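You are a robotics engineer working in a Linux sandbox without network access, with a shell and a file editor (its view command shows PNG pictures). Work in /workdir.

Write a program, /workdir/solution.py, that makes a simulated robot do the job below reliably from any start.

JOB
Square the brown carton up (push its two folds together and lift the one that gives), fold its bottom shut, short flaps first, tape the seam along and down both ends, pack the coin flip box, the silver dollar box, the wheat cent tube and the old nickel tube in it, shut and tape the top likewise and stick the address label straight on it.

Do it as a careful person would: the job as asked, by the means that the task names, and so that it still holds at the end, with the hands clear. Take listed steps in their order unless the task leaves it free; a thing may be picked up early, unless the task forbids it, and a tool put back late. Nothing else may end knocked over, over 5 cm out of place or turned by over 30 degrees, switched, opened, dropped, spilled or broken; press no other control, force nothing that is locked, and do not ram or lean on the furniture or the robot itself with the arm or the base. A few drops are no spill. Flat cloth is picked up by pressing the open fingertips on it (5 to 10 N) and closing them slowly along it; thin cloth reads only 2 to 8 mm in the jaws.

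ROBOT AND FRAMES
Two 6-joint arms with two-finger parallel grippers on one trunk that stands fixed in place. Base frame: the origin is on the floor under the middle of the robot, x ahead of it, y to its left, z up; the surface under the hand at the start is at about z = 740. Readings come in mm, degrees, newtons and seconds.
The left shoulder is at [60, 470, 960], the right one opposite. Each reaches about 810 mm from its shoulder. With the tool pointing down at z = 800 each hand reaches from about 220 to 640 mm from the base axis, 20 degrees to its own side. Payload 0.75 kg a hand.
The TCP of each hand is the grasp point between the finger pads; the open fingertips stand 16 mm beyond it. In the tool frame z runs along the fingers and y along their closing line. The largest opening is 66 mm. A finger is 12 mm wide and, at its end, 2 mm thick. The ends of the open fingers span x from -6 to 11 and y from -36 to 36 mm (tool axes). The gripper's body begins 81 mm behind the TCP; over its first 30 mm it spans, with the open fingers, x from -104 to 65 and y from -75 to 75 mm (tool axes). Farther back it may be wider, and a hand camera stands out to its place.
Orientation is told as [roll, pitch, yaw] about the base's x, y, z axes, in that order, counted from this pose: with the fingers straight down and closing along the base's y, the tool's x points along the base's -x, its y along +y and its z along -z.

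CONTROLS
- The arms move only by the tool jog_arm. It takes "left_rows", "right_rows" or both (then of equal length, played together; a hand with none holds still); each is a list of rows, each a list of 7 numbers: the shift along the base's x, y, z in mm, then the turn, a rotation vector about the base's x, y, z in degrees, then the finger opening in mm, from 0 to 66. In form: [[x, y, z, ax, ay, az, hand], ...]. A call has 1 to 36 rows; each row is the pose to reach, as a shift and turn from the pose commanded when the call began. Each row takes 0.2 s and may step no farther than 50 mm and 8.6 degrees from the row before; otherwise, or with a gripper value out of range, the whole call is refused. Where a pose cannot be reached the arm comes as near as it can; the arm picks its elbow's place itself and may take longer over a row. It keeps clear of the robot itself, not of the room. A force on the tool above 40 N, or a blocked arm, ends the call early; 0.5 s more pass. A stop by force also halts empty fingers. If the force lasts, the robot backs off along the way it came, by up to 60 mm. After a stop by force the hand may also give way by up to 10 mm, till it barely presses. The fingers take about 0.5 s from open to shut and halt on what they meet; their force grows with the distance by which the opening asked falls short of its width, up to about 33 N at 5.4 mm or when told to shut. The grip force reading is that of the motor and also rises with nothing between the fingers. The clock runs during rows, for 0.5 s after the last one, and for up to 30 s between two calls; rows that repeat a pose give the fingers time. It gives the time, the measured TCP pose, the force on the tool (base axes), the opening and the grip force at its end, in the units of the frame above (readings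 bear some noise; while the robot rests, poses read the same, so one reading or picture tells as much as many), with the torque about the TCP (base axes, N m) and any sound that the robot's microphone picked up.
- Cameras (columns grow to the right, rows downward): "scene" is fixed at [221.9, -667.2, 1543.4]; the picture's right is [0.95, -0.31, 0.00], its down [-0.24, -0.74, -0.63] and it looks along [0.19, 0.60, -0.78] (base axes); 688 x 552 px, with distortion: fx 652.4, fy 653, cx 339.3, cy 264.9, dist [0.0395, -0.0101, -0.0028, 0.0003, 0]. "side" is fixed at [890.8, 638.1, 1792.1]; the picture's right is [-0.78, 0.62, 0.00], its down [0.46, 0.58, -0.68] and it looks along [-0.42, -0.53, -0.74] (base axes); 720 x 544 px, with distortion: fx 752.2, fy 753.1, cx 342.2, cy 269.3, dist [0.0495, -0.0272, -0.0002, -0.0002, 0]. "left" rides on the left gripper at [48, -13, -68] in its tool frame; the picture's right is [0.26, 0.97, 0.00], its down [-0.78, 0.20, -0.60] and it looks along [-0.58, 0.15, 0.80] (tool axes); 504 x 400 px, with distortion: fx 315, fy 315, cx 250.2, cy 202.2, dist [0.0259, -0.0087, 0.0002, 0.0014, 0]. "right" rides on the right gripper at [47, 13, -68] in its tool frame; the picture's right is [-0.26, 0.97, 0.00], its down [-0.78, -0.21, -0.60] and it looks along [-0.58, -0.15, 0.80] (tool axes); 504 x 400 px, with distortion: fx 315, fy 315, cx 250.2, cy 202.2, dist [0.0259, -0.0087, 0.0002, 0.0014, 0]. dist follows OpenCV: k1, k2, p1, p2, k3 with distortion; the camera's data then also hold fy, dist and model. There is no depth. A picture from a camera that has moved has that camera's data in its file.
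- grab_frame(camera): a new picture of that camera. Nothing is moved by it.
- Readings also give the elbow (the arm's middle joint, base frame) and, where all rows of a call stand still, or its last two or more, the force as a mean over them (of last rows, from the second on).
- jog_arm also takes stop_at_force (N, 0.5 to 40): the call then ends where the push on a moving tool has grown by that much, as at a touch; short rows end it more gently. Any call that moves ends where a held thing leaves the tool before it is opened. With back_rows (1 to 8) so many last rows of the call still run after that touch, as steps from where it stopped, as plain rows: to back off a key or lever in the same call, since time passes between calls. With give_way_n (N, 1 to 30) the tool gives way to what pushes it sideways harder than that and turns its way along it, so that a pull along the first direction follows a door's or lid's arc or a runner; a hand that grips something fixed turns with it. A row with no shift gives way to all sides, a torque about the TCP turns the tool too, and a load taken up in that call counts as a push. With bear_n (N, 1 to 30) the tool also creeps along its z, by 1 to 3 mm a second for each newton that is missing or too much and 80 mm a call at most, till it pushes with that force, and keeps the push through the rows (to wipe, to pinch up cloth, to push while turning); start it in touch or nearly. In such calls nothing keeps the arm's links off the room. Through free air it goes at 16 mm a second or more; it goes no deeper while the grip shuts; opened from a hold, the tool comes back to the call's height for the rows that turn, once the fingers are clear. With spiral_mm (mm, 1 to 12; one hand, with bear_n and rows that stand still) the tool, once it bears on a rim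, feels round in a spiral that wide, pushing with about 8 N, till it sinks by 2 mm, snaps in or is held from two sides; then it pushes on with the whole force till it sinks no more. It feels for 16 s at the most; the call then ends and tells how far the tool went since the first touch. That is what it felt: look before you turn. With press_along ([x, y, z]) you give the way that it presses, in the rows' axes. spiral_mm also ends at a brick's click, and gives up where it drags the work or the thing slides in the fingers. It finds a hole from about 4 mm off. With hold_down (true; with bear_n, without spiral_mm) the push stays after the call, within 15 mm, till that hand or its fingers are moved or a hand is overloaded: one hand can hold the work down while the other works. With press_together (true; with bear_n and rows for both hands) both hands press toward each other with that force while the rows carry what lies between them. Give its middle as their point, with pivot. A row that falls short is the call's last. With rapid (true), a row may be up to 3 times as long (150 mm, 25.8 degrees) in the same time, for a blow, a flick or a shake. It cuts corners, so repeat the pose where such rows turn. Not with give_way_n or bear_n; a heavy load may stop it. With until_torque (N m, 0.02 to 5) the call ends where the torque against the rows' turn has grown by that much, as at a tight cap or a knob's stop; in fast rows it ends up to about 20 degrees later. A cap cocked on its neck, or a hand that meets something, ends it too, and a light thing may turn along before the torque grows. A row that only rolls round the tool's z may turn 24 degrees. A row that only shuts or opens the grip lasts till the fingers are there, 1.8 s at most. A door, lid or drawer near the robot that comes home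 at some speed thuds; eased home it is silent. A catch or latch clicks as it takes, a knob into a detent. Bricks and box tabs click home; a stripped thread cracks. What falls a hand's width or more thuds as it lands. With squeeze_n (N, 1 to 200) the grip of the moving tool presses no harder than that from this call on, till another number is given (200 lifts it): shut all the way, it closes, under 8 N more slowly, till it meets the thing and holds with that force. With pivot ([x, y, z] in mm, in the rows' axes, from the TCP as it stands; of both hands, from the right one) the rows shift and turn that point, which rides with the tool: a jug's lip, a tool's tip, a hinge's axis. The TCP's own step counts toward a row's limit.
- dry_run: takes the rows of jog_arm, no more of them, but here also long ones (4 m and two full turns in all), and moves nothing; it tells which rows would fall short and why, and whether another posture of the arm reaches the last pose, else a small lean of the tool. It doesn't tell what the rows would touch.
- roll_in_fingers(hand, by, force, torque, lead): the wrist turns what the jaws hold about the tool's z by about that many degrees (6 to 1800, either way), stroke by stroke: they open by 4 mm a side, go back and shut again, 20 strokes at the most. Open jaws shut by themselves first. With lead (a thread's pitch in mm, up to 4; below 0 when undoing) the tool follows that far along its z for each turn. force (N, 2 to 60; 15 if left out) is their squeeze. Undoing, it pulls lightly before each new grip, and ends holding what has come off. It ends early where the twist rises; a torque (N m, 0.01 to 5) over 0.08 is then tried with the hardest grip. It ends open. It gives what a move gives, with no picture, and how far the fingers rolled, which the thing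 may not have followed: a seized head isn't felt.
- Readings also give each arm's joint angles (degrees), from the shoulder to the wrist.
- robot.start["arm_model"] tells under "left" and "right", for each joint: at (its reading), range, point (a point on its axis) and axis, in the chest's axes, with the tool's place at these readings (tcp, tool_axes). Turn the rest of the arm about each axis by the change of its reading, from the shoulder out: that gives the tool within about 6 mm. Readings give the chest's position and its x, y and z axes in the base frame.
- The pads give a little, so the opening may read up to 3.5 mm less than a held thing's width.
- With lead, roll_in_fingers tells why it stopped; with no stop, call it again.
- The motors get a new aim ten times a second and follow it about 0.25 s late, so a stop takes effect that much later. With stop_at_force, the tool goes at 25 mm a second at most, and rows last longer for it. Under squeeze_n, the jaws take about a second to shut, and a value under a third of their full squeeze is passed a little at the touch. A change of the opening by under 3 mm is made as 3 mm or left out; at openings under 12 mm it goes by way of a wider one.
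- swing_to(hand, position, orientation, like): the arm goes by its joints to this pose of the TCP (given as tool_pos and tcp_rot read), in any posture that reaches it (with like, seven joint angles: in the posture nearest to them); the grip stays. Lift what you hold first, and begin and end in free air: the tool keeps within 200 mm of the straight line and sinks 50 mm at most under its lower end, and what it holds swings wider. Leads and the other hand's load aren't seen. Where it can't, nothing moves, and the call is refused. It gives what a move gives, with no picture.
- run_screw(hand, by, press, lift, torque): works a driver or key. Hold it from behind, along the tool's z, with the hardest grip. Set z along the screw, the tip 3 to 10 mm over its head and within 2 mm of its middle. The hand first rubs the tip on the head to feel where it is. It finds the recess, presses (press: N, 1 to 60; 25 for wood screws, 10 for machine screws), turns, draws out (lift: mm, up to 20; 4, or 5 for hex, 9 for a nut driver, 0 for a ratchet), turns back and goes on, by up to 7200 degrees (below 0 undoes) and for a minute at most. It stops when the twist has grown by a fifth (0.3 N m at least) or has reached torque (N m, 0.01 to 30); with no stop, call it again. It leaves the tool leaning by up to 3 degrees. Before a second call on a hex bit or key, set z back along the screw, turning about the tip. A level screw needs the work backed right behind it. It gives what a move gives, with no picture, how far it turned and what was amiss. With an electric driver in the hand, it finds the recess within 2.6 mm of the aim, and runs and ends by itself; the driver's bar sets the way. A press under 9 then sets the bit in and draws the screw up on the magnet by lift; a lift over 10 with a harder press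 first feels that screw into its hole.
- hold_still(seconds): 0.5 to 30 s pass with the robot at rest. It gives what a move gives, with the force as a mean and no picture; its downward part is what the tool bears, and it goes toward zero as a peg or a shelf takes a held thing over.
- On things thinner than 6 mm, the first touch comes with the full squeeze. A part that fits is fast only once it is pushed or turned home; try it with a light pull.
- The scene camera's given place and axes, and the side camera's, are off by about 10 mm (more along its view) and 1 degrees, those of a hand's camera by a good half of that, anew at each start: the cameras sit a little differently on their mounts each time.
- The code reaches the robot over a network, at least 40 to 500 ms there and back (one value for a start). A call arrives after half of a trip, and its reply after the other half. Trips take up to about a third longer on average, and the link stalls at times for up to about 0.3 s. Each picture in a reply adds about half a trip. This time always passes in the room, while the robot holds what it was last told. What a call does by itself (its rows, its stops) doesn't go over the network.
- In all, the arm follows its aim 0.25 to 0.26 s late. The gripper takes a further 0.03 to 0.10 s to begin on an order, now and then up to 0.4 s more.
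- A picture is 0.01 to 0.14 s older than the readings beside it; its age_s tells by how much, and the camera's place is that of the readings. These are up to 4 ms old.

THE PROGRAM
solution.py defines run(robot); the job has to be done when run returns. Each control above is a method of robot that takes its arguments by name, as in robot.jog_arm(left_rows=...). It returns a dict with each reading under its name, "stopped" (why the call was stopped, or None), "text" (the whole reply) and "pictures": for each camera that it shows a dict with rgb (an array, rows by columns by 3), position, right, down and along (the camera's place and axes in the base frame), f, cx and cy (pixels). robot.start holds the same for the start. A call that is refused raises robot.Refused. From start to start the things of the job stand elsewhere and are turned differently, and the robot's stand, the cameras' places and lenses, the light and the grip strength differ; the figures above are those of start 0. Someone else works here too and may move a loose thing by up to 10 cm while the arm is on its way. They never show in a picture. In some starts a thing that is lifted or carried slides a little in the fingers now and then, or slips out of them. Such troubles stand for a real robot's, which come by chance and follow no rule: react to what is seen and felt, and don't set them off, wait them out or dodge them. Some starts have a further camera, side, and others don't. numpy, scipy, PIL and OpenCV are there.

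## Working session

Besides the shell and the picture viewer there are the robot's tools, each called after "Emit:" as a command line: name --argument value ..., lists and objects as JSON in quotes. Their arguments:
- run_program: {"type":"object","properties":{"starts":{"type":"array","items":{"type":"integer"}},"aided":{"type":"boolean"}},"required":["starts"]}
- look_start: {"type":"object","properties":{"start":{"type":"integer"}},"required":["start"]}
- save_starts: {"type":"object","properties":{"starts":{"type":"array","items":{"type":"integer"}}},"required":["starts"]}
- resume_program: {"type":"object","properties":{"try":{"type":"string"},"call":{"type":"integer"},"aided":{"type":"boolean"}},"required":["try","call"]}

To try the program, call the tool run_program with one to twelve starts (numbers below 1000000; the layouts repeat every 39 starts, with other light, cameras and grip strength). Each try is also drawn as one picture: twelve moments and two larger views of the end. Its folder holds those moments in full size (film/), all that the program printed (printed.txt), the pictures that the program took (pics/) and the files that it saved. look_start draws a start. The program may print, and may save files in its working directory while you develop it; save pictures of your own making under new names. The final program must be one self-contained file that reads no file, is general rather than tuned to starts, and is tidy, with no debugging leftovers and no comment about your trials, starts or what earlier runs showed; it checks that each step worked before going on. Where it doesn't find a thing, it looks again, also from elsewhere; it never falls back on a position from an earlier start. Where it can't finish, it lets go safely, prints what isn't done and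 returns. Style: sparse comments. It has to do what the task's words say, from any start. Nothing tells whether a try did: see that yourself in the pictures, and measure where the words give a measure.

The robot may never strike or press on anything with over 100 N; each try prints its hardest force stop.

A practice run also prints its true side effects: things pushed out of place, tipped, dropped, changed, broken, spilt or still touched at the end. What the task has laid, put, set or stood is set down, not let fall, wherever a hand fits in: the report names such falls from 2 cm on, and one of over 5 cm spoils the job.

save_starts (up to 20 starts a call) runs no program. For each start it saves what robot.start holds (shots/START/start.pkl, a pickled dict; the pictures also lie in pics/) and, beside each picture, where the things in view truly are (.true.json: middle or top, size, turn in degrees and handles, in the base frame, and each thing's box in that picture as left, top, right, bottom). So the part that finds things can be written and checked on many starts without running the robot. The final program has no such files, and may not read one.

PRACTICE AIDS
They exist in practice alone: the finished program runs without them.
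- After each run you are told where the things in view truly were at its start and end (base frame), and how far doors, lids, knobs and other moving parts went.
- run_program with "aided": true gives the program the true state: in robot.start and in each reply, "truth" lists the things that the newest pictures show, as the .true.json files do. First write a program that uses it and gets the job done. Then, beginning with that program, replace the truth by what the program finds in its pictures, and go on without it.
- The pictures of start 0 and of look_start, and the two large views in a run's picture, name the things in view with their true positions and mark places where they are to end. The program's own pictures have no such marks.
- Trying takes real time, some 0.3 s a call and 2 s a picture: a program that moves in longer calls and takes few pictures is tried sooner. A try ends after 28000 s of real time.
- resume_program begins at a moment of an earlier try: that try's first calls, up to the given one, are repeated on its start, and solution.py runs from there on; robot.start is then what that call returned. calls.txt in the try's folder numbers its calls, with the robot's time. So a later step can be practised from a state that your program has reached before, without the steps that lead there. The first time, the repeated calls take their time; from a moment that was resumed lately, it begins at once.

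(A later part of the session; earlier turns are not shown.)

```bash
cd /workdir; cat src/a_base.py
```

```text
"""Makes up the carton, packs it, tapes it shut and labels it. Units: mm, degrees, newtons."""
from collections import namedtuple

import cv2
import numpy as np
from scipy.spatial.transform import Rotation

TABLE = 740.0
DEG = np.pi / 180
X, Y, Z = np.eye(3)
NONE = np.zeros(3)


class Failed(Exception):
    """A step did not come off."""


class Slipped(Failed):
    """What a hand held has left it."""


# ---------------------------------------------------------------- geometry

def vec(*values):
    return np.array(values, float)


def norm(v):
    return np.linalg.norm(v, axis=-1)


def unit(v):
    return v / norm(v)[..., None]


def sin(a):
    return np.sin(a * DEG)


def cos(a):
    return np.cos(a * DEG)


def wrap(a, period=360):
    return (a + period / 2) % period - period / 2


def heading(azimuth):
    return vec(cos(azimuth), sin(azimuth), 0)


def azimuth_of(v):
    return np.arctan2(v[1], v[0]) / DEG


def level(p, z=0.0):
    return vec(p[0], p[1], z)


def about(axis, angle):
    """Rotation about the x (0), y (1) or z (2) axis; the angle may be an array."""
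    i, j = (axis + 1) % 3, (axis + 2) % 3
    R = np.zeros(np.shape(angle) + (3, 3))
    R[..., axis, axis] = 1
    R[..., i, i] = R[..., j, j] = cos(angle)
    R[..., j, i] = sin(angle)
    R[..., i, j] = -sin(angle)
    return R


def turned(v):
    return Rotation.from_rotvec(v, degrees=True).as_matrix()


def turn_of(R):
    return Rotation.from_matrix(R).as_rotvec(degrees=True)


def pointing(z, y):
    """Tool axes with the fingers along z, closing along y."""
    z = unit(z)
    y = unit(y - z * (z @ y))
    return np.stack([np.cross(y, z), y, z], 1)


def leaning(azimuth, tilt, spin=0):
    """Tool axes with the fingers tilted from straight down toward an azimuth."""
    return about(2, azimuth) @ about(1, 180 - tilt) @ about(2, spin)


Block = namedtuple('Block', 'centre axes half')


def block(foot, azimuth, size):
    """An upright cuboid, given by the middle of its underside."""
    return Block(foot + size[2] / 2 * Z, about(2, azimuth), vec(*size) / 2)


def gaps(points, blocks):
    """Signed distance from each point to the nearest block."""
    centre, axes, half = (np.array(a) for a in zip(*blocks))
    d = abs(np.einsum('bji,...bj->...bi', axes, points[..., None, :] - centre, optimize=True)) - half
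    return (norm(np.maximum(d, 0)) + np.minimum(d.max(-1), 0)).min(-1)


# ---------------------------------------------------------------- arms

DOWN = leaning(0, 0)
OPEN = 66.0
TIP = vec(-5, 0, 16)
RANGES = np.array([(-175, 175), (-104, 70), (2, 178), (-175, 175), (-105, 126), (-175, 175)], float)
UPPER_ARM, FOREARM, HAND = vec(60, 0, 300), 300.0, 200.0
SAG = vec(.13, .13, .1, .65, .42, 1.8)  # degrees for each N m of the arm's own weight
GIVE = vec(.76, .21, .21, .9, .43, 2)  # degrees for each N m that the tool is to exert
STICTION = vec(.07, .14, .1, .12, .14, .18)
FINGER_BALLS = 10

# A pose of the tool with its opening and the force (or force and torque) that it is to exert.
Way = namedtuple('Way', 'p R width push', defaults=(None, NONE))


def touch(point, R, width=0, push=NONE, tip=TIP):
    return Way(point - R @ tip, R, width, push)


def shifted(way, by, **changes):
    return way._replace(p=way.p + by, **changes)


def wrench(push):
    return np.r_[push, np.zeros(6 - len(push))]


def slack(q):
    """Degrees left to the nearest joint limit or singular posture."""
    if q is None:
        return -99.0
    return min((q - RANGES[:, 0]).min(), (RANGES[:, 1] - q).min(), q[2] - 20, abs(q[4]) - 6)


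class Arm:
    def __init__(self, name, side, reply):
        self.name, self.side = name, side
        self.shoulder = vec(60, 470 * side, 960)
        self.mirror = vec(-side, 1, 1, -side, 1, -side)
        self.offset = np.zeros(6)  # true less read joint angles
        self.held = np.zeros((0, 4))  # balls round what is carried, in tool axes
        self.width = OPEN
        self.take(reply)
        self.rest_here()

    def take(self, reply):
        self.opening = reply[self.name + '_width']
        self.read_pose = (vec(*reply[self.name + '_tool_pos']),
                          Rotation.from_euler('xyz', reply[self.name + '_tcp_rot'], degrees=True).as_matrix() @ DOWN)
        q = np.delete(reply[self.name + '_joint angles'], 2) * self.mirror
        finer = self.solve(*self.read_pose, q[4])
        self.read = finer if finer is not None and abs(finer - q).max() < 0.4 else q

    def rest_here(self):
        self.goal, self.sent = self.q, self.read
        self.sense, self.push = np.zeros(6), np.zeros(6)

    @property
    def q(self):
        return self.read + self.offset

    @property
    def pose(self):
        return self.links(self.q)[:2]

    @property
    def way(self):
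        return Way(*self.links(self.goal)[:2], self.width, self.push)

    @property
    def tip(self):
        p, R = self.pose
        return p + R @ TIP

    def links(self, q):
        """Tool point, tool axes, elbow, wrist and joint axes for one or many postures."""
        R, axes = np.eye(3), []
        for joint, axis in enumerate((2, 1, 1, 2, 1, 2)):
            R = R @ about(axis, q[..., joint])
            axes.append(R[..., axis])
            if joint == 1:
                elbow = self.shoulder + R @ UPPER_ARM
        wrist = elbow + FOREARM * axes[3]
        return wrist + HAND * axes[5], R, elbow, wrist, np.array(axes)

    def solve(self, p, R, bend=1):
        """Joint angles for a tool pose, with the wrist bent to the side that the sign of bend tells."""
        w = p - HAND * R[:, 2] - self.shoulder
        upper, crank = norm(UPPER_ARM), np.arctan2(UPPER_ARM[0], UPPER_ARM[2]) / DEG
        c = (w @ w - upper ** 2 - FOREARM ** 2) / (2 * upper * FOREARM)
        if abs(c) > 1:
            return None
        elbow = np.arccos(c) / DEG
        rise = (np.arctan2(norm(w[:2]), w[2]) - np.arctan2(FOREARM * sin(elbow), upper + FOREARM * c)) / DEG
        M = (about(2, azimuth_of(w)) @ about(1, rise + elbow)).T @ R
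        s = 1 if bend >= 0 else -1
        return vec(azimuth_of(w), rise - crank, elbow + crank, azimuth_of(s * M[:, 2]),
                   s * np.arccos(np.clip(M[2, 2], -1, 1)) / DEG, azimuth_of(s * vec(-M[2, 0], M[2, 1])))

    def aim(self, q, sense, push):
        """What to command so that the soft, sticky joints come to q while the tool exerts a push."""
        p, R, elbow, wrist, axes = self.links(q)
        pivots = np.array([self.shoulder] * 2 + [elbow] + [wrist] * 3)
        masses = ((1, .8, self.shoulder + .68 * (elbow - self.shoulder)), (2, .8, elbow + .35 * (wrist - elbow)),
                  (3, .12, elbow + .85 * (wrist - elbow)), (4, .3, wrist + 40 * R[:, 2]),
                  (5, .75, wrist + R @ vec(-12, 0, 100)))
        weight = sum((np.arange(6) <= joint) * (np.cross(at - pivots, -9.81e-3 * kg * Z) * axes).sum(1)
                     for joint, kg, at in masses)
        exerted = (np.cross(axes, p - pivots) @ push[:3] + axes @ push[3:]) / 1000
        friction = STICTION + .07 * abs(weight) * vec(0, 1, 1, 0, 0, 0)
        return q - self.offset - SAG * weight + GIVE * exerted + sense * friction

    def balls(self, q, width, loaded=True):
        """Centres and radii of balls that cover the fingers, the hand, its load and the arm."""
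        fingers = [(x, s * (width / 2 + y), z, r) for s in (-1, 1) for x, y, z, r in
                   ((1, 1, 10, 7), (2, 3, -5, 11), (1, 6, -25, 18), (-14, 10, -52, 18), (16, 10, -52, 18))]
        body = [(0, s * (width / 2 + 14), -74, 22) for s in (-1, 1)]
        body += [(x, y, -97, 21) for x in (-10, 10) for y in (-60, -30, 0, 30, 60)]
        body += [(-13, 0, -125, 32), (-86, -6, -125, 30), (-86, 6, -125, 30), (-55, 0, -132, 22),
                 (53, -13 * self.side, -92, 16), (0, 0, -160, 36), (0, 0, -200, 38)]
        local = np.vstack([fingers, body, self.held[:None if loaded else 0]])
        p, R, elbow, wrist, _ = self.links(q)
        along = vec(0, .2, .4, .6, .8)[:, None]
        centres = [p[..., None, :] + local[:, :3] @ np.swapaxes(R, -1, -2),
                   elbow[..., None, :] + along * (wrist - elbow)[..., None, :],
                   self.shoulder + (along + .1) * (elbow - self.shoulder)[..., None, :]]
        return np.concatenate(centres, -2), np.r_[local[:, 3], 52, 46, 40, 36, 38, [44] * 5]


class Rig:
    """Both arms, and the blocks that they have to keep clear of."""

    CROSSING = vec(-15, -25, 115, -30, 15, 110)  # where the right wrist can be bent over to its other side

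    def __init__(self, robot):
        self.robot = robot
        self.left, self.right = Arm('left', 1, robot.start), Arm('right', -1, robot.start)
        self.arms = (self.left, self.right)
        self.heard = ''
        self.chance = np.random.default_rng(0)
        self.things = {'table': block(vec(600, 0, TABLE - 200), 0, (1200, 2400, 200)),
                       'stand': block(vec(-50, 0, 635), 0, (450, 1300, 200)),
                       'wall': block(vec(400, -1000, 600), 0, (1600, 360, 1200))}

    def call(self, control, **arguments):
        reply = getattr(self.robot, control)(**arguments)
        if 'left_tool_pos' in reply:
            for arm in self.arms:
                arm.take(reply)
        self.heard += reply.get('heard') or ''
        return reply

    def other(self, arm):
        return self.right if arm is self.left else self.left

    def room(self, arm, postures, width, ignore=(), fingers=True, alone=False):
        """Least distance from the arm to anything else, for each posture."""
        centres, radii = arm.balls(postures, width)
        if not fingers:
            centres, radii = centres[:, FINGER_BALLS:], radii[FINGER_BALLS:]
        free = gaps(centres, [b for name, b in self.things.items() if name not in ignore])
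        if not alone:
            other = self.other(arm)
            theirs, sizes = other.balls(other.goal, other.width)
            free = np.minimum(free, (norm(centres[..., None, :] - theirs) - sizes).min(-1))
        return (free - radii)[:, :-5].min(1)

    def ease(self, arm, ways, bend=1, ignore=(), fingers=False):
        """How comfortably a run of poses can be taken: 1 with room to spare, under 0 not at all."""
        postures = [arm.solve(w.p, w.R, bend) for w in ways]
        least = min(slack(q) for q in postures)
        if least < 0:
            return least / 10 - 1
        postures = np.array(postures)
        if abs(np.diff(postures, axis=0)).max(initial=0) > 170:
            return -1.0
        room = self.room(arm, postures, max(w.width or 0 for w in ways), ignore, fingers, alone=True).min()
        return min(1, least / 10, (postures[:, 2].min() - 30) / 20, room / 20)

    def route(self, arm, target):
        """Postures to pass through on a free way to the target."""
        ends = np.array([arm.goal, target])
        at_ends = self.room(arm, ends, arm.width) - 2

        def spare(stops):
            legs = zip([arm.goal] + stops, stops + [target])
            q = np.vstack([np.linspace(a, b, int(abs(a - b)[:3].max() / 2 + abs(a - b)[3:].max() / 6) + 2)
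                           for a, b in legs])
            gone = np.r_[0, np.cumsum(norm(np.diff(arm.links(q)[0], axis=0)))]
            wanted = np.minimum(25, np.minimum(at_ends[0] + gone / 4, at_ends[1] + (gone[-1] - gone) / 4))
            return (self.room(arm, q, arm.width) - wanted).min()

        def raised(q, by):
            p, R = arm.links(q)[:2]
            return arm.solve(p + by * Z, R, q[4])

        tries = [[]] + [[raised(ends.mean(0), by)] for by in (60, 130)]
        tries += [[raised(arm.goal, a), raised(target, b)] for a in (50, 120) for b in (50, 120)]
        best, most = [], -np.inf
        for n in range(700):
            if n < len(tries):
                stops = tries[n]
            else:
                base = best if len(best) == 2 and n % 2 else np.linspace(*ends, 4)[1:3] - vec(0, 20, 0, 0, 0, 0)
                spread = vec(12, 12, 15, 30, 20, 40) * self.chance.uniform(0.2, 1.3)
                stops = [q + spread * self.chance.normal(size=6) for q in base]
            if all(slack(q) > 0 and q[4] * target[4] > 0 for q in stops):
                margin = spare(stops)
                if margin > most:
                    best, most = stops, margin
                if margin >= 0:
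                    break
        if most < -15:
            raise Failed(f'no free way for the {arm.name} arm')
        return best + [target]

    def travel(self, arm, way, bend=1, rest=0):
        """Goes to a pose through free air."""
        target = way if isinstance(way, np.ndarray) else arm.solve(way.p, way.R, bend)
        if slack(target) < 0:
            raise Failed(f'the {arm.name} arm cannot reach that far')
        if target[4] * arm.goal[4] < 0:
            side = vec(1, 1, 1, 1, np.sign(target[4]), 1)
            self.travel(arm, self.CROSSING * side * vec(1, 1, 1, 1, -1, 1))
            self.swing(arm, self.CROSSING * side)
        self.play({arm: self.joint_steps(arm, self.route(arm, target))}, rest)
        if norm(arm.pose[0] - arm.way.p) > 12:
            self.swing(arm, arm.goal)

    def joint_steps(self, arm, stops):
        steps = []
        for a, b in zip([arm.goal] + stops, stops):
            p, R = arm.links(np.linspace(a, b, 21))[:2]
            turn = norm(turn_of(R[1:] @ np.swapaxes(R[:-1], 1, 2))).max()
            n = int(max(abs(a - b).max() / 8, 20 * turn / 7, 20 * norm(np.diff(p, axis=0)).max() / 35)) + 1
            steps += [(q, arm.width, np.zeros(6)) for q in np.linspace(a, b, n + 1)[1:]]
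        return steps

    def move(self, arm, *ways, **options):
        self.move_both({arm: ways}, **options)

    def move_both(self, runs, step=25, turn=6, rest=1, **options):
        """Goes in straight lines from pose to pose, the arms in step with each other."""
        steps = {arm: [] for arm in runs}
        at = {arm: arm.way for arm in runs}
        for ways in zip(*runs.values()):
            to = {arm: Way(w.p, w.R, at[arm].width if w.width is None else w.width, wrench(w.push))
                  for arm, w in zip(runs, ways)}
            n = int(max(max(norm(b.p - a.p) / step, norm(turn_of(b.R @ a.R.T)) / turn, norm((b.push - a.push)[:3]) / 3)
                        for a, b in zip(at.values(), to.values())) + 0.999) or 1
            for arm in runs:
                a, b = at[arm], to[arm]
                for k in np.arange(1, n + 1) / n:
                    q = arm.solve(a.p + k * (b.p - a.p), turned(k * turn_of(b.R @ a.R.T)) @ a.R, arm.goal[4])
                    if slack(q) < -3 or abs(q - (steps[arm][-1][0] if steps[arm] else arm.goal)).max() > 90:
                        raise Failed(f'the {arm.name} arm cannot follow that line')
                    steps[arm].append((q, b.width, a.push + k * (b.push - a.push)))
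            at = to
        self.play(steps, rest, **options)

    def grip(self, arm, width, **options):
        self.move(arm, arm.way._replace(width=width), rest=2, **options)
        return arm.opening

    def play(self, steps, rest=0, **options):
        """Sends rows of (posture, opening, push), split so that none is too long."""
        count = max(map(len, steps.values())) + rest
        last = {arm: (arm.goal, arm.sense, arm.sent) for arm in steps}
        rows = []
        for i in range(count):
            row, parts = {}, 1
            for arm, run in steps.items():
                q, width, push = run[min(i, len(run) - 1)]
                sense = np.clip(last[arm][1] + (q - last[arm][0]) / 0.15, -1, 1)
                row[arm] = (q, sense, arm.aim(q, sense, push), width, push)
                p, R = arm.links(np.array([last[arm][2], row[arm][2]]))[:2]
                parts = max(parts, int(max(norm(p[1] - p[0]) / 45, norm(turn_of(R[1] @ R[0].T)) / 8)) + 1)
            for k in np.arange(1, parts + 1) / parts:
                rows.append({arm: (*r[:2], last[arm][2] + k * (r[2] - last[arm][2]), *r[3:]) for arm, r in row.items()})
            last = row
        for first in range(0, len(rows), 36):
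            batch = rows[first:first + 36]
            arguments = {}
            for arm in steps:
                p, R = arm.links(np.array([arm.sent] + [row[arm][2] for row in batch]))[:2]
                widths = [row[arm][3] for row in batch]
                arguments[arm.name + '_rows'] = np.c_[p[1:] - p[0], turn_of(R[1:] @ R[0].T), widths].tolist()
            stopped = self.call('jog_arm', **arguments, **options)['stopped']
            for arm in steps:
                arm.goal, arm.sense, arm.sent, arm.width, arm.push = batch[-1][arm]
            if stopped:
                for arm in steps:
                    arm.rest_here()
                    arm.width = arm.opening if arm.opening > arm.width + 5 and not len(arm.held) else arm.width
                raise (Slipped if 'left the tool' in stopped else Failed)(stopped)

    def swing(self, arm, q):
        """A short move by the joints, after which the commanded pose is known exactly."""
        sense, push = np.sign(q - arm.goal), np.zeros(6)
        sent = arm.aim(q, sense, push)
        p, R = arm.links(sent)[:2]
        self.call('swing_to', hand=arm.name, position=p.tolist(), like=np.insert(sent * arm.mirror, 2, 0).tolist(),
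                  orientation=Rotation.from_matrix(R @ DOWN).as_euler('xyz', degrees=True).tolist())
        arm.goal, arm.sense, arm.sent, arm.push = q, sense, sent, push

    def settle(self, arm):
        """Takes out what is left between the wanted and the measured pose."""
        for _ in range(3):
            p, R = arm.pose
            if norm(p - arm.way.p) < 2 and norm(turn_of(R @ arm.way.R.T)) < 1.2:
                return
            goal = arm.goal
            self.play({arm: [(goal + 0.9 * (goal - arm.q), arm.width, arm.push)]}, rest=1)
            arm.goal = goal
```

```bash
cd /workdir; cat src/b_see.py src/d_job.py dev/dev.py; cat tools/build.py tools/o2.sh
```

```text
# ---------------------------------------------------------------- cameras

class View:
    """An undistorted picture, where it was taken from, and where the arms were."""

    BINS = 12

    def __init__(self, name, picture, rig):
        self.name = name
        self.K = np.array([[picture['f'], 0, picture['cx']], [0, picture.get('fy', picture['f']), picture['cy']], [0, 0, 1]])
        self.rgb = cv2.undistort(np.ascontiguousarray(picture['rgb']), self.K, vec(*picture.get('dist', [0] * 5)))
        self.size = vec(*self.rgb.shape[1::-1])
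        self.arm = next((arm for arm in rig.arms if arm.name == name), None)
        self.postures = {arm: (arm.read, arm.opening) for arm in rig.arms}
        u, _, v = np.linalg.svd(np.stack([picture[k] for k in ('right', 'down', 'along')], 1))
        self.base = self.arm.read_pose if self.arm else (vec(*picture['position']), np.eye(3))
        self.mount = (picture['position'] - self.base[0]) @ self.base[1], self.base[1].T @ u @ v
        self.eye, self.axes = self.placed(np.zeros(12))
        self.cache = {}

    def placed(self, fix):
        """The camera's pose, given six joint offsets and the shift and turn of its mount."""
        p, R = self.arm.links(self.postures[self.arm][0] + fix[:6])[:2] if self.arm else self.base
        return p + R @ (self.mount[0] + fix[6:9]), R @ turned(fix[9:]) @ self.mount[1]

    def pixels(self, points):
        """Columns and rows of points; those outside the picture fall on its border."""
        y = (points - self.eye) @ (self.axes @ self.K.T)
        uv = np.where(y[..., 2:] > 20, y[..., :2] / np.maximum(y[..., 2:], 20), 0)
        uv = np.rint(np.clip(uv, 0, self.size - 1)).astype(np.int32)
        return uv[..., 1], uv[..., 0]

    @property
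    def clear(self):
        """Pixels that no arm covers."""
        if 'clear' not in self.cache:
            mask = np.zeros(self.rgb.shape[:2], np.uint8)
            mask[6:-6, 6:-6] = 1
            for arm, (read, opening) in self.postures.items():
                if arm is self.arm:
                    p, R = arm.links(read + arm.offset)[:2]
                    for s in (-1, 1):
                        corners = [(x, s * (opening / 2 + y), z) for xs, ys, z in FINGER_OUTLINE for x in xs for y in ys]
                        y = (p + np.array(corners) @ R.T - self.eye) @ (self.axes @ self.K.T)
                        cv2.fillConvexPoly(mask, cv2.convexHull((y[:, :2] / np.maximum(y[:, 2:], 3)).astype(np.int32)), 0)
                    continue
                centres, radii = arm.balls(read + arm.offset, opening, loaded=False)
                for y, r in zip((centres - self.eye) @ (self.axes @ self.K.T), radii):
                    if y[2] > r:
                        cv2.circle(mask, (y[:2] / y[2]).astype(int).tolist(), int(r * self.K[0, 0] / y[2]), 0, -1)
            self.cache['clear'] = cv2.erode(mask, np.ones((5, 5)))
        return self.cache['clear']

    def edges(self, blur=0):
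        """How clearly an edge runs through each pixel in each of BINS directions, from 0 to 1."""
        if blur not in self.cache:
            if blur:
                maps = [cv2.GaussianBlur(m, (0, 0), blur) * blur ** 0.5 for m in self.edges()]
            else:
                image = cv2.GaussianBlur(np.log(self.rgb + np.float32(20)), (0, 0), 0.9) @ CONTRASTS
                gx, gy = (cv2.Sobel(image, cv2.CV_32F, 1 - i, i, scale=1 / 8) for i in (0, 1))
                xx, xy, yy = (gx * gx).sum(2), (gx * gy).sum(2), (gy * gy).sum(2)
                across = [np.sqrt(np.maximum(sin(a) ** 2 * xx - 2 * sin(a) * cos(a) * xy + cos(a) ** 2 * yy, 0, dtype='f'))
                          for a in np.arange(self.BINS) * 180 / self.BINS]
                floor = np.median(across[0][self.clear > 0]) if self.clear.any() else 0
                maps = []
                for i, e in enumerate(across):
                    sharp = e - 1.5 * across[i - self.BINS // 2] - 0.6 * cv2.GaussianBlur(e, (0, 0), 3) - floor
                    sharp = np.maximum(sharp, 0)
                    maps.append(sharp / (sharp + np.float32(0.012)) * self.clear)
            self.cache[blur] = np.array(maps, np.float32)
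        return self.cache[blur]

    def colour(self, test):
        """Pixels whose red, green and blue pass a test."""
        smooth = cv2.GaussianBlur(self.rgb.astype(np.float32), (0, 0), 1)
        return test(*np.moveaxis(smooth, 2, 0)) * self.clear


FINGER_OUTLINE = (((-7, 9), (-1, 3), 17), ((-13, 15), (-1, 9), -10), ((-31, 33), (-1, 23), -50))
CONTRASTS = np.array([[.33, 1, .5], [.34, -1, .5], [.33, 0, -1]], np.float32)


def feature_tracks(views):
    """Points seen in three or more views, as arrays of view, point and ray."""
    sift = cv2.SIFT_create(1500, contrastThreshold=0.015)
    rays, marks = [], []
    for view in views:
        keys, d = sift.detectAndCompute(cv2.cvtColor(view.rgb, cv2.COLOR_RGB2GRAY), view.clear)
        rays.append((np.array([k.pt for k in keys]) - 0.25 - view.K[:2, 2]) / np.diag(view.K)[:2])
        marks.append(np.sqrt(d / d.sum(1, keepdims=True)))
    parent = {}

    def root(key):
        while parent.setdefault(key, key) != key:
            key = parent[key]
        return key

    for i, a in enumerate(views):
        for j, b in enumerate(views[:i]):
            alike = marks[i] @ marks[j].T
            best, rows = alike.argmax(1), np.arange(len(alike))
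            second, first = np.sqrt(np.maximum(1 - np.partition(alike, -2, 1)[:, -2:], 0)).T
            ra = unit(np.c_[rays[i], np.ones(len(best))] @ a.axes.T)
            rb = unit(np.c_[rays[j][best], np.ones(len(best))] @ b.axes.T)
            skew = abs(np.cross(ra, rb) @ unit(a.eye - b.eye + 1e-6))
            good = np.flatnonzero((first < 0.78 * second) & (alike.argmax(0)[best] == rows) & (skew < 0.13))
            if len(good) >= 14:
                agree = cv2.findEssentialMat(rays[i][good], rays[j][best[good]], np.eye(3), cv2.RANSAC, 0.999, 0.004)[1]
                if agree is not None and agree.sum() >= 12:
                    for k in good[agree[:, 0] > 0]:
                        parent[root((i, k))] = root((j, best[k]))
    groups = {}
    for key in parent:
        groups.setdefault(root(key), []).append(key)
    tracks = [t for t in groups.values() if 3 <= len(t) == len({i for i, _ in t})]
    if len(tracks) < 80:
        raise Failed('too little is seen to calibrate the cameras')
    return map(np.array, zip(*[(i, n, rays[i][k]) for n, track in enumerate(tracks) for i, k in track]))


def calibrate(views):
    """Bundle adjustment for the joint offsets and camera mounts; gives them by camera, and the points seen."""
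    cam, point, ray = feature_tracks(views)
    names = sorted({v.name for v in views})
    slots = [slice(12 * names.index(v.name), 12 * names.index(v.name) + 12) for v in views]
    hand, fixed = (1, .25, .3, 2.2, 1.1, 1.6, 4, 4, 4, .6, .6, .6), (0,) * 6 + (12, 12, 12, 1, 1, 1)
    doubt = np.concatenate([hand if name in ('left', 'right') else fixed for name in names]) ** 2
    wobble = np.concatenate([vec(.6, .6, .6, .1, .1, .1) * (1 if v.arm else .1) for v in views]) ** 2
    focal = np.array([v.K[0, 0] for v in views])[cam]
    eyes, axes = np.array([v.eye for v in views]), np.array([v.axes for v in views])
    fix, count, n = np.zeros(len(doubt)), point.max() + 1, 6 * len(views)

    def summed(index, size, values):
        total = np.zeros((size,) + values.shape[1:])
        np.add.at(total, index, values)
        return total

    def apart(a, b):
        return np.r_[a[0] - b[0], turn_of(a[1] @ b[1].T)]

    d = unit(np.einsum('nij,nj->ni', axes[cam], np.c_[ray, np.ones(len(ray))]))
    off_ray = np.eye(3) - d[:, :, None] * d[:, None, :]
    points = np.linalg.solve(summed(point, count, off_ray) + 1e-7 * np.eye(3),
                             summed(point, count, off_ray @ eyes[cam][..., None]))[..., 0]
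    near = (abs(points - vec(550, -100, 830)) < vec(500, 800, 280)).all(1)
    for turn in range(32):
        if turn % 4 == 0:
            slope, at = np.zeros((n, len(fix))), fix
            model = [v.placed(fix[s]) for v, s in zip(views, slots)]
            for i, (v, s) in enumerate(zip(views, slots)):
                slope[6 * i:6 * i + 6, s] = np.transpose([apart(v.placed(fix[s] + e), model[i]) for e in np.eye(12) / 10]) * 10
            prior = np.linalg.inv(slope * doubt @ slope.T + np.diag(wobble))
        stray = np.concatenate([apart(pose, m) for pose, m in zip(zip(eyes, axes), model)]) + slope @ at
        fix = doubt * (slope.T @ prior @ stray)
        d = points[point] - eyes[cam]
        y = np.einsum('nji,nj->ni', axes[cam], d)
        depth = np.maximum(y[:, 2:], 30)
        error = (y[:, :2] / depth - ray) * focal[:, None]
        weight = (4 * near[point] / (1 + (norm(error) / max(0.7, 30 * 0.7 ** turn)) ** 2))[:, None, None]
        by_point = (np.swapaxes(axes[cam], 1, 2)[:, :2] - (y[:, :2] / depth)[..., None] * axes[cam][:, None, :, 2])
        by_point *= (focal[:, None] / depth)[..., None]
        by_cam = np.concatenate([-by_point, np.cross(by_point, d[:, None]) * DEG], 2)
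        cam_t, point_t = np.swapaxes(weight * by_cam, 1, 2), np.swapaxes(weight * by_point, 1, 2)
        loose = np.linalg.inv(summed(point, count, point_t @ by_point) + 1e-4 * np.eye(3))
        mixed = np.zeros((len(views), 6, count, 3))
        mixed[cam, :, point] = cam_t @ by_point
        mixed = mixed.reshape(n, count, 3)
        passed = np.einsum('api,pij->apj', mixed, loose).reshape(n, -1)
        normal = prior - passed @ mixed.reshape(n, -1).T
        for i, own in enumerate(summed(cam, len(views), cam_t @ by_cam)):
            normal[6 * i:6 * i + 6, 6 * i:6 * i + 6] += own
        pull = summed(point, count, point_t @ error[..., None])[..., 0]
        step = -np.linalg.solve(normal, summed(cam, len(views), cam_t @ error[..., None]).ravel()
                                + prior @ stray - passed @ pull.ravel())
        points -= np.clip(np.einsum('pij,pj->pi', loose, pull + np.tensordot(step, mixed, 1)), -30, 30)
        eyes, axes = eyes + step.reshape(-1, 6)[:, :3], turned(step.reshape(-1, 6)[:, 3:]) @ axes
    good = (norm(error) < 1.5) & near[point]
    support = {name: sum(good[cam == i].sum() for i, v in enumerate(views) if v.name == name) for name in names}
    fixes = {name: fix[12 * i:12 * i + 12] for i, name in enumerate(names) if support[name] >= 25}
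    return fixes, points[np.bincount(point[good], minlength=count) >= 3]
# ---------------------------------------------------------------- the job

PARKED = {'left': vec(-8, -9, 89, -3, 85, 70), 'right': vec(-17, -27, 116, 13, 70, -110)}
SURVEY = {
    'left': ((-43, -27, 137, -70, 31, 95), (-20, 28, 82, -64, 74, 41), (-2, 30, 80, -59, 74, 63),
             (-4, 18, 71, -65, 62, -85), (-7, -21, 107, -46, 89, -43), (-58, 17, 93, 68, 52, -57),
             (-61, -3, 121, 37, 72, -8), (-58, 5, 89, 50, 60, 118), (-55, 7, 92, 45, 29, 127)),
    'right': ((47, 20, 85, -39, 86, 30), (61, 18, 78, -37, 96, 37), (0, 20, 66, 35, 87, 52),
              (-14, -15, 105, 0, 100, 0), (-12, 10, 138, -43, -73, 129), (51, 20, 115, 43, -52, 48),
              (27, 14, 90, -29, 25, -85), (-3, 28, 81, 67, 90, -40), (-28, -6, 120, 25, 100, -33),
              (3, -33, 142, 61, 46, -101))}


class Job(Rig):
    def __init__(self, robot):
        super().__init__(robot)
        self.fixed_cameras = [name for name in robot.start['pictures'] if name not in ('left', 'right')]
        self.fixes = {}

    def picture(self, name):
        view = View(name, self.call('grab_frame', camera=name)['pictures'][name], self)
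        view.eye, view.axes = view.placed(self.fixes.get(name, np.zeros(12)))
        return view

    def park(self, *arms):
        for arm in arms or self.arms:
            if abs(arm.goal - PARKED[arm.name]).max() > 1:
                self.travel(arm, PARKED[arm.name], rest=2)

    def survey(self):
        """Shows the table to the cameras from many sides, and calibrates the arms and cameras by it."""
        self.things['unseen'] = block(vec(600, 0, TABLE), 0, (800, 1800, 100))
        self.things['leaflet'] = leaflet_block(vec(560, -200, TABLE), 0, 900)
        for arm in self.arms:
            self.swing(arm, arm.goal + vec(0, -2, 1, 0, 0, 0))
        self.park()
        views = [self.picture(name) for name in self.fixed_cameras + ['left', 'right']]
        for arm in self.arms:
            for posture in SURVEY[arm.name]:
                self.travel(arm, vec(*posture), rest=2)
                views.append(self.picture(arm.name))
            views += [self.picture(name) for name in self.fixed_cameras]
            self.park(arm)
        self.fixes, points = calibrate(views)
        for arm in self.arms:
            arm.offset = self.fixes[arm.name][:6]
            arm.goal = arm.goal + arm.offset
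        for view in views:
            view.eye, view.axes = view.placed(self.fixes.get(view.name, np.zeros(12)))
            view.cache.clear()
        return views, points


def leaflet_block(foot, azimuth, width):
    axes = about(2, azimuth) @ about(1, 30)
    return Block(foot + axes @ vec(70, 0, 140), axes, vec(70, width / 2, 175))
"""development harness: logging, saving and resuming"""
import sys,pickle,os,time,cv2,numpy as np
sys.path.insert(0,'/workdir/dev')
import sol
from sol import *
np.set_printoptions(precision=1,suppress=True,linewidth=170)
OUT=open('out.txt','a',buffering=1)
def say(*a): print(*a,file=OUT)
sol.say=say
def pack(v):
    d=dict(v.__dict__); d['cache']={}; d['rgb']=cv2.imencode('.png',v.rgb)[1]; d['arm']=v.arm and v.arm.name; d['postures']={a.name:x for a,x in v.postures.items()}; return d
def unpack(d,arms):
    v=View.__new__(View); v.__dict__.update(d); v.rgb=cv2.imdecode(d['rgb'],1); A={a.name:a for a in arms}; v.arm=A.get(d['arm']); v.postures={A[n]:x for n,x in d['postures'].items()}; v.cache={}; return v
class Dev(Job):
    n=0; t=0; truth={}
    def __init__(s,robot):
        super().__init__(robot); s.truth={}; s.shots=[]; s.note(robot.start)
    def note(s,r):
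        for t in r.get('truth') or []: s.truth[t['name']]=dict(t,n=s.n)
        s.t=r.get('t',s.t)
    def call(s,control,**k):
        s.n+=1
        try: r=super().call(control,**k)
        except Exception as e: say(f'#{s.n} EXC',control,e); s.n-=0; raise
        s.note(r); s.reply=r
        if r.get('stopped'): say(f'#{s.n} STOP',r['stopped'][:150])
        x=[l for l in r.get('text','').split('\n') if l and not l.startswith(('left_','right_','t:','chest','left joints','right joints','stopped','stops so far','heard'))]
        if x and control!='grab_frame': say(f'#{s.n} TEXT',*[l[:200] for l in x])
        return r
    def picture(s,name):
        v=super().picture(name); v.n=s.n; v.truth=s.reply.get('truth'); s.shots.append(pack(v)); return v
    def state(s): return {k:v for k,v in s.__dict__.items() if k not in('robot','shots','reply')}
    def save(s,name):
        pickle.dump(s.state(),open(f'st_{name}.pkl','wb')); say('SAVED',name,'call',s.n,'t',s.t)
    def dump(s): pickle.dump((s.state(),s.shots),open('log.pkl','wb'))
def load(run):
    st,shots=pickle.load(open(run+'/log.pkl','rb')); j=Dev.__new__(Dev); j.__dict__.update(st)
    views=[unpack(d,j.arms) for d in shots]
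    for v in views: v.eye,v.axes=v.placed(j.fixes.get(v.name,np.zeros(12)))
    return j,views
class Fake:
    """stands in for the robot: goes where it is told"""
    Refused=RuntimeError
    def __init__(s,n): s.start=pickle.load(open(f'/workdir/shots/{n}/start.pkl','rb'))
import glob
src='\n\n'.join(open(f).read() for f in sorted(glob.glob('/workdir/src/[a-z]_*.py')))
open('/workdir/dev/sol.py','w').write(src); print(len(src.split('\n')),'lines')
cat $(ls -dt /workdir/runs/* | head -1)/out.txt | grep -v qerr | sed "s/brown carton//" | cut -c1-220
```

Emit:
run_program --starts '[0,1,18]' --aided true

```text
start 0: the program ran to its end; ended at 110 s after 56 calls; force stops 0; side effects: none; picture: runs/067_start0/film.png
truly, at the start (base frame, mm): brown carton middle [442.0, -169.0, 742.0], turned -94.0 degrees; coin flip box middle [390.0, 138.0, 768.0], turned -101.0 degrees; brown carton inside top [400.0, -166.0, 818.0], turned -94.0 degrees; silver dollar box middle [300.0, 156.0, 761.0], turned -101.0 degrees; wheat cent tube middle [376.0, 288.0, 762.0], turned -101.0 degrees; old nickel tube middle [364.0, 229.0, 762.0], turned -101.0 degrees; address label middle [564.0, 96.0, 815.0], turned -111.0 degrees; goods board middle [360.0, 207.0, 744.0], turned -101.0 degrees; brown carton left bottom flap middle [362.0, -129.0, 748.0], turned to 0.0 degrees (shut 90.0, open 0.0); brown carton front bottom flap middle [356.0, -164.0, 742.0], turned to 0.0 degrees (shut 90.0, open 0.0); brown carton left wall middle [444.0, -134.0, 748.0], turned to 2.0 degrees (shut 90.0, open 0.0); brown carton back bottom flap middle [347.0, -313.0, 751.0], turned to 0.0 degrees (shut 90.0, open 0.0); brown carton back wall middle [433.0, -319.0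, 751.0], turned to 178.0 degrees (shut 90.0, open 0.0); label feeder middle [588.0, 87.0, 777.0], turned -111.0 degrees; brown carton left top flap middle [526.0, -139.0, 748.0], turned to 0.0 degrees (shut 90.0, open 0.0); brown carton right bottom flap middle [348.0, -349.0, 744.0], turned to -0.0 degrees (shut 90.0, open 0.0)
truly, at the end (base frame, mm): brown carton middle [442.0, -169.0, 742.0], turned -94.0 degrees; coin flip box middle [390.0, 138.0, 768.0], turned -101.0 degrees; brown carton inside top [400.0, -166.0, 818.0], turned -94.0 degrees; silver dollar box middle [300.0, 156.0, 761.0], turned -101.0 degrees; wheat cent tube middle [376.0, 288.0, 762.0], turned -101.0 degrees; old nickel tube middle [364.0, 229.0, 762.0], turned -101.0 degrees; address label middle [564.0, 96.0, 815.0], turned -111.0 degrees; red tape gun middle [464.0, -579.0, 769.0], turned 16.0 degrees; brown carton right bottom flap middle [348.0, -349.0, 744.0], turned to -0.0 degrees (shut 90.0, open 0.0); brown carton right wall middle [431.0, -354.0, 744.0], turned to 2.0 degrees (shut 90.0, open 0.0); brown carton back bottom flap middle [347.0, -313.0, 751.0], turned to 0.0 degrees (shut 90.0, open 0.0); brown carton back wall middle [433.0, -319.0, 751.0], turned to 178.0 degrees (shut 90.0, open 0.0); brown carton right top flap middle [513.0, -359.0, 744.0], turned to -0.0 degrees (shut 90.0, open 0.0); brown carton back top flap middle [519.0, -324.0, 751.0], turned to 0.0 degrees (shut 90.0, open 0.0); goods board middle [360.0, 207.0, 744.0], turned -101.0 degrees
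truly, parts that move: brown carton left bottom flap turns from 90 (shut) to 0 (open) degrees: 0 at the start, 0 to 0 on the way, 0 at the end; brown carton front bottom flap turns from 90 (shut) to 0 (open) degrees: 0 at the start, 0 to 0 on the way, 0 at the end; brown carton left wall turns from 90 (shut) to 0 (open) degrees: 2 at the start, 2 to 2 on the way, 2 at the end; brown carton back bottom flap turns from 90 (shut) to 0 (open) degrees: 0 at the start, 0 to 0 on the way, 0 at the end; brown carton back wall turns from 90 (shut) to 0 (open) degrees: 178 at the start, 178 to 178 on the way, 178 at the end; brown carton left top flap turns from 90 (shut) to 0 (open) degrees: 0 at the start, 0 to 0 on the way, 0 at the end; brown carton right bottom flap turns from 90 (shut) to 0 (open) degrees: -0 at the start, -0 to -0 on the way, -0 at the end; brown carton front top flap turns from 90 (shut) to 0 (open) degrees: 0 at the start, 0 to 0 on the way, 0 at the end

start 1: the program ran to its end; ended at 105 s after 56 calls; force stops 0; side effects: none; picture: runs/067_start1/film.png
truly, at the start (base frame, mm): brown carton middle [533.0, -236.0, 742.0], turned -101.0 degrees; coin flip box middle [431.0, 148.0, 768.0], turned 77.0 degrees; brown carton inside top [492.0, -228.0, 818.0], turned -101.0 degrees; silver dollar box middle [521.0, 127.0, 761.0], turned 77.0 degrees; wheat cent tube middle [441.0, -2.0, 762.0], turned 77.0 degrees; old nickel tube middle [455.0, 56.0, 762.0], turned 77.0 degrees; address label middle [661.0, 89.0, 815.0], turned -90.0 degrees; brown carton back bottom flap middle [420.0, -366.0, 751.0], turned to 0.0 degrees (shut 90.0, open 0.0); brown carton back wall middle [504.0, -383.0, 751.0], turned to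 178.0 degrees (shut 90.0, open 0.0); brown carton right bottom flap middle [417.0, -401.0, 744.0], turned to -0.0 degrees (shut 90.0, open 0.0); brown carton front bottom flap middle [448.0, -219.0, 742.0], turned to 0.0 degrees (shut 90.0, open 0.0); brown carton right wall middle [497.0, -418.0, 744.0], turned to 2.0 degrees (shut 90.0, open 0.0); brown carton left bottom flap middle [459.0, -185.0, 748.0], turned to 0.0 degrees (shut 90.0, open 0.0); brown carton left wall middle [540.0, -201.0, 748.0], turned to 2.0 degrees (shut 90.0, open 0.0); brown carton back top flap middle [589.0, -400.0, 751.0], turned to 0.0 degrees (shut 90.0, open 0.0); brown carton right top flap middle [578.0, -433.0, 744.0], turned to -0.0 degrees (shut 90.0, open 0.0)
truly, at the end (base frame, mm): brown carton middle [533.0, -236.0, 742.0], turned -101.0 degrees; coin flip box middle [431.0, 148.0, 768.0], turned 77.0 degrees; brown carton inside top [492.0, -228.0, 818.0], turned -101.0 degrees; silver dollar box middle [521.0, 127.0, 761.0], turned 77.0 degrees; wheat cent tube middle [441.0, -2.0, 762.0], turned 77.0 degrees; old nickel tube middle [455.0, 56.0, 762.0], turned 77.0 degrees; address label middle [661.0, 89.0, 815.0], turned -90.0 degrees; brown carton right bottom flap middle [417.0, -401.0, 744.0], turned to -0.0 degrees (shut 90.0, open 0.0); brown carton back bottom flap middle [420.0, -366.0, 751.0], turned to 0.0 degrees (shut 90.0, open 0.0); brown carton right wall middle [497.0, -418.0, 744.0], turned to 2.0 degrees (shut 90.0, open 0.0); brown carton back wall middle [504.0, -383.0, 751.0], turned to 178.0 degrees (shut 90.0, open 0.0); red tape gun middle [554.0, -612.0, 769.0], turned 15.0 degrees; brown carton right top flap middle [578.0, -433.0,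 744.0], turned to -0.0 degrees (shut 90.0, open 0.0); brown carton back top flap middle [589.0, -400.0, 751.0], turned to 0.0 degrees (shut 90.0, open 0.0)
truly, parts that move: brown carton back bottom flap turns from 90 (shut) to 0 (open) degrees: 0 at the start, 0 to 0 on the way, 0 at the end; brown carton back wall turns from 90 (shut) to 0 (open) degrees: 178 at the start, 178 to 178 on the way, 178 at the end; brown carton right bottom flap turns from 90 (shut) to 0 (open) degrees: -0 at the start, -0 to -0 on the way, -0 at the end; brown carton front bottom flap turns from 90 (shut) to 0 (open) degrees: 0 at the start, 0 to 0 on the way, 0 at the end; brown carton right wall turns from 90 (shut) to 0 (open) degrees: 2 at the start, 2 to 2 on the way, 2 at the end; brown carton left bottom flap turns from 90 (shut) to 0 (open) degrees: 0 at the start, 0 to 0 on the way, 0 at the end; brown carton left wall turns from 90 (shut) to 0 (open) degrees: 2 at the start, 2 to 2 on the way, 2 at the end; brown carton back top flap turns from 90 (shut) to 0 (open) degrees: 0 at the start, 0 to 0 on the way, 0 at the end

start 18: the program ran to its end; ended at 127 s after 56 calls; force stops 0; side effects: none; picture: runs/067_start18/film.png
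truly, at the start (base frame, mm): brown carton middle [473.0, -27.0, 742.0], turned -82.0 degrees; coin flip box middle [462.0, 298.0, 768.0], turned 2.0 degrees; brown carton inside top [431.0, -33.0, 818.0], turned -82.0 degrees; silver dollar box middle [465.0, 206.0, 761.0], turned 2.0 degrees; wheat cent tube middle [319.0, 250.0, 762.0], turned 2.0 degrees; old nickel tube middle [379.0, 252.0, 762.0], turned 2.0 degrees; address label middle [595.0, 234.0, 815.0], turned -95.0 degrees; brown carton front bottom flap middle [387.0, -40.0, 742.0], turned to 0.0 degrees (shut 90.0, open 0.0); brown carton left bottom flap middle [386.0, -4.0, 748.0], turned to 0.0 degrees (shut 90.0, open 0.0); brown carton back bottom flap middle [409.0, -188.0, 751.0], turned to 0.0 degrees (shut 90.0, open 0.0); goods board middle [401.0, 252.0, 744.0], turned 2.0 degrees; brown carton left wall middle [467.0, 7.0, 748.0], turned to 2.0 degrees (shut 90.0, open 0.0); brown carton back wall middle [494.0, -176.0, 751.0], turned to 178.0 degrees (shut 90.0, open 0.0); brown carton left top flap middle [549.0, 19.0, 748.0], turned to 0.0 degrees (shut 90.0, open 0.0); brown carton front top flap middle [558.0, -15.0, 742.0], turned to 0.0 degrees (shut 90.0, open 0.0); brown carton back top flap middle [579.0, -163.0, 751.0], turned to 0.0 degrees (shut 90.0, open 0.0)
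truly, at the end (base frame, mm): brown carton middle [473.0, -27.0, 742.0], turned -82.0 degrees; coin flip box middle [462.0, 298.0, 768.0], turned 2.0 degrees; brown carton inside top [431.0, -33.0, 818.0], turned -82.0 degrees; silver dollar box middle [465.0, 206.0, 761.0], turned 2.0 degrees; wheat cent tube middle [319.0, 250.0, 762.0], turned 2.0 degrees; old nickel tube middle [379.0, 252.0, 762.0], turned 2.0 degrees; address label middle [595.0, 234.0, 815.0], turned -95.0 degrees; red tape gun middle [482.0, -400.0, 769.0], turned 32.0 degrees; goods board middle [401.0, 252.0, 744.0], turned 2.0 degrees; label feeder middle [621.0, 231.0, 777.0], turned -95.0 degrees
truly, parts that move: brown carton front bottom flap turns from 90 (shut) to 0 (open) degrees: 0 at the start, 0 to 0 on the way, 0 at the end; brown carton left bottom flap turns from 90 (shut) to 0 (open) degrees: 0 at the start, 0 to 0 on the way, 0 at the end; brown carton back bottom flap turns from 90 (shut) to 0 (open) degrees: 0 at the start, 0 to 0 on the way, 0 at the end; brown carton left wall turns from 90 (shut) to 0 (open) degrees: 2 at the start, 2 to 2 on the way, 2 at the end; brown carton back wall turns from 90 (shut) to 0 (open) degrees: 178 at the start, 178 to 178 on the way, 178 at the end; brown carton left top flap turns from 90 (shut) to 0 (open) degrees: 0 at the start, 0 to 0 on the way, 0 at the end; brown carton front top flap turns from 90 (shut) to 0 (open) degrees: 0 at the start, 0 to 0 on the way, 0 at the end; brown carton back top flap turns from 90 (shut) to 0 (open) degrees: 0 at the start, 0 to 0 on the way, 0 at the end
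```

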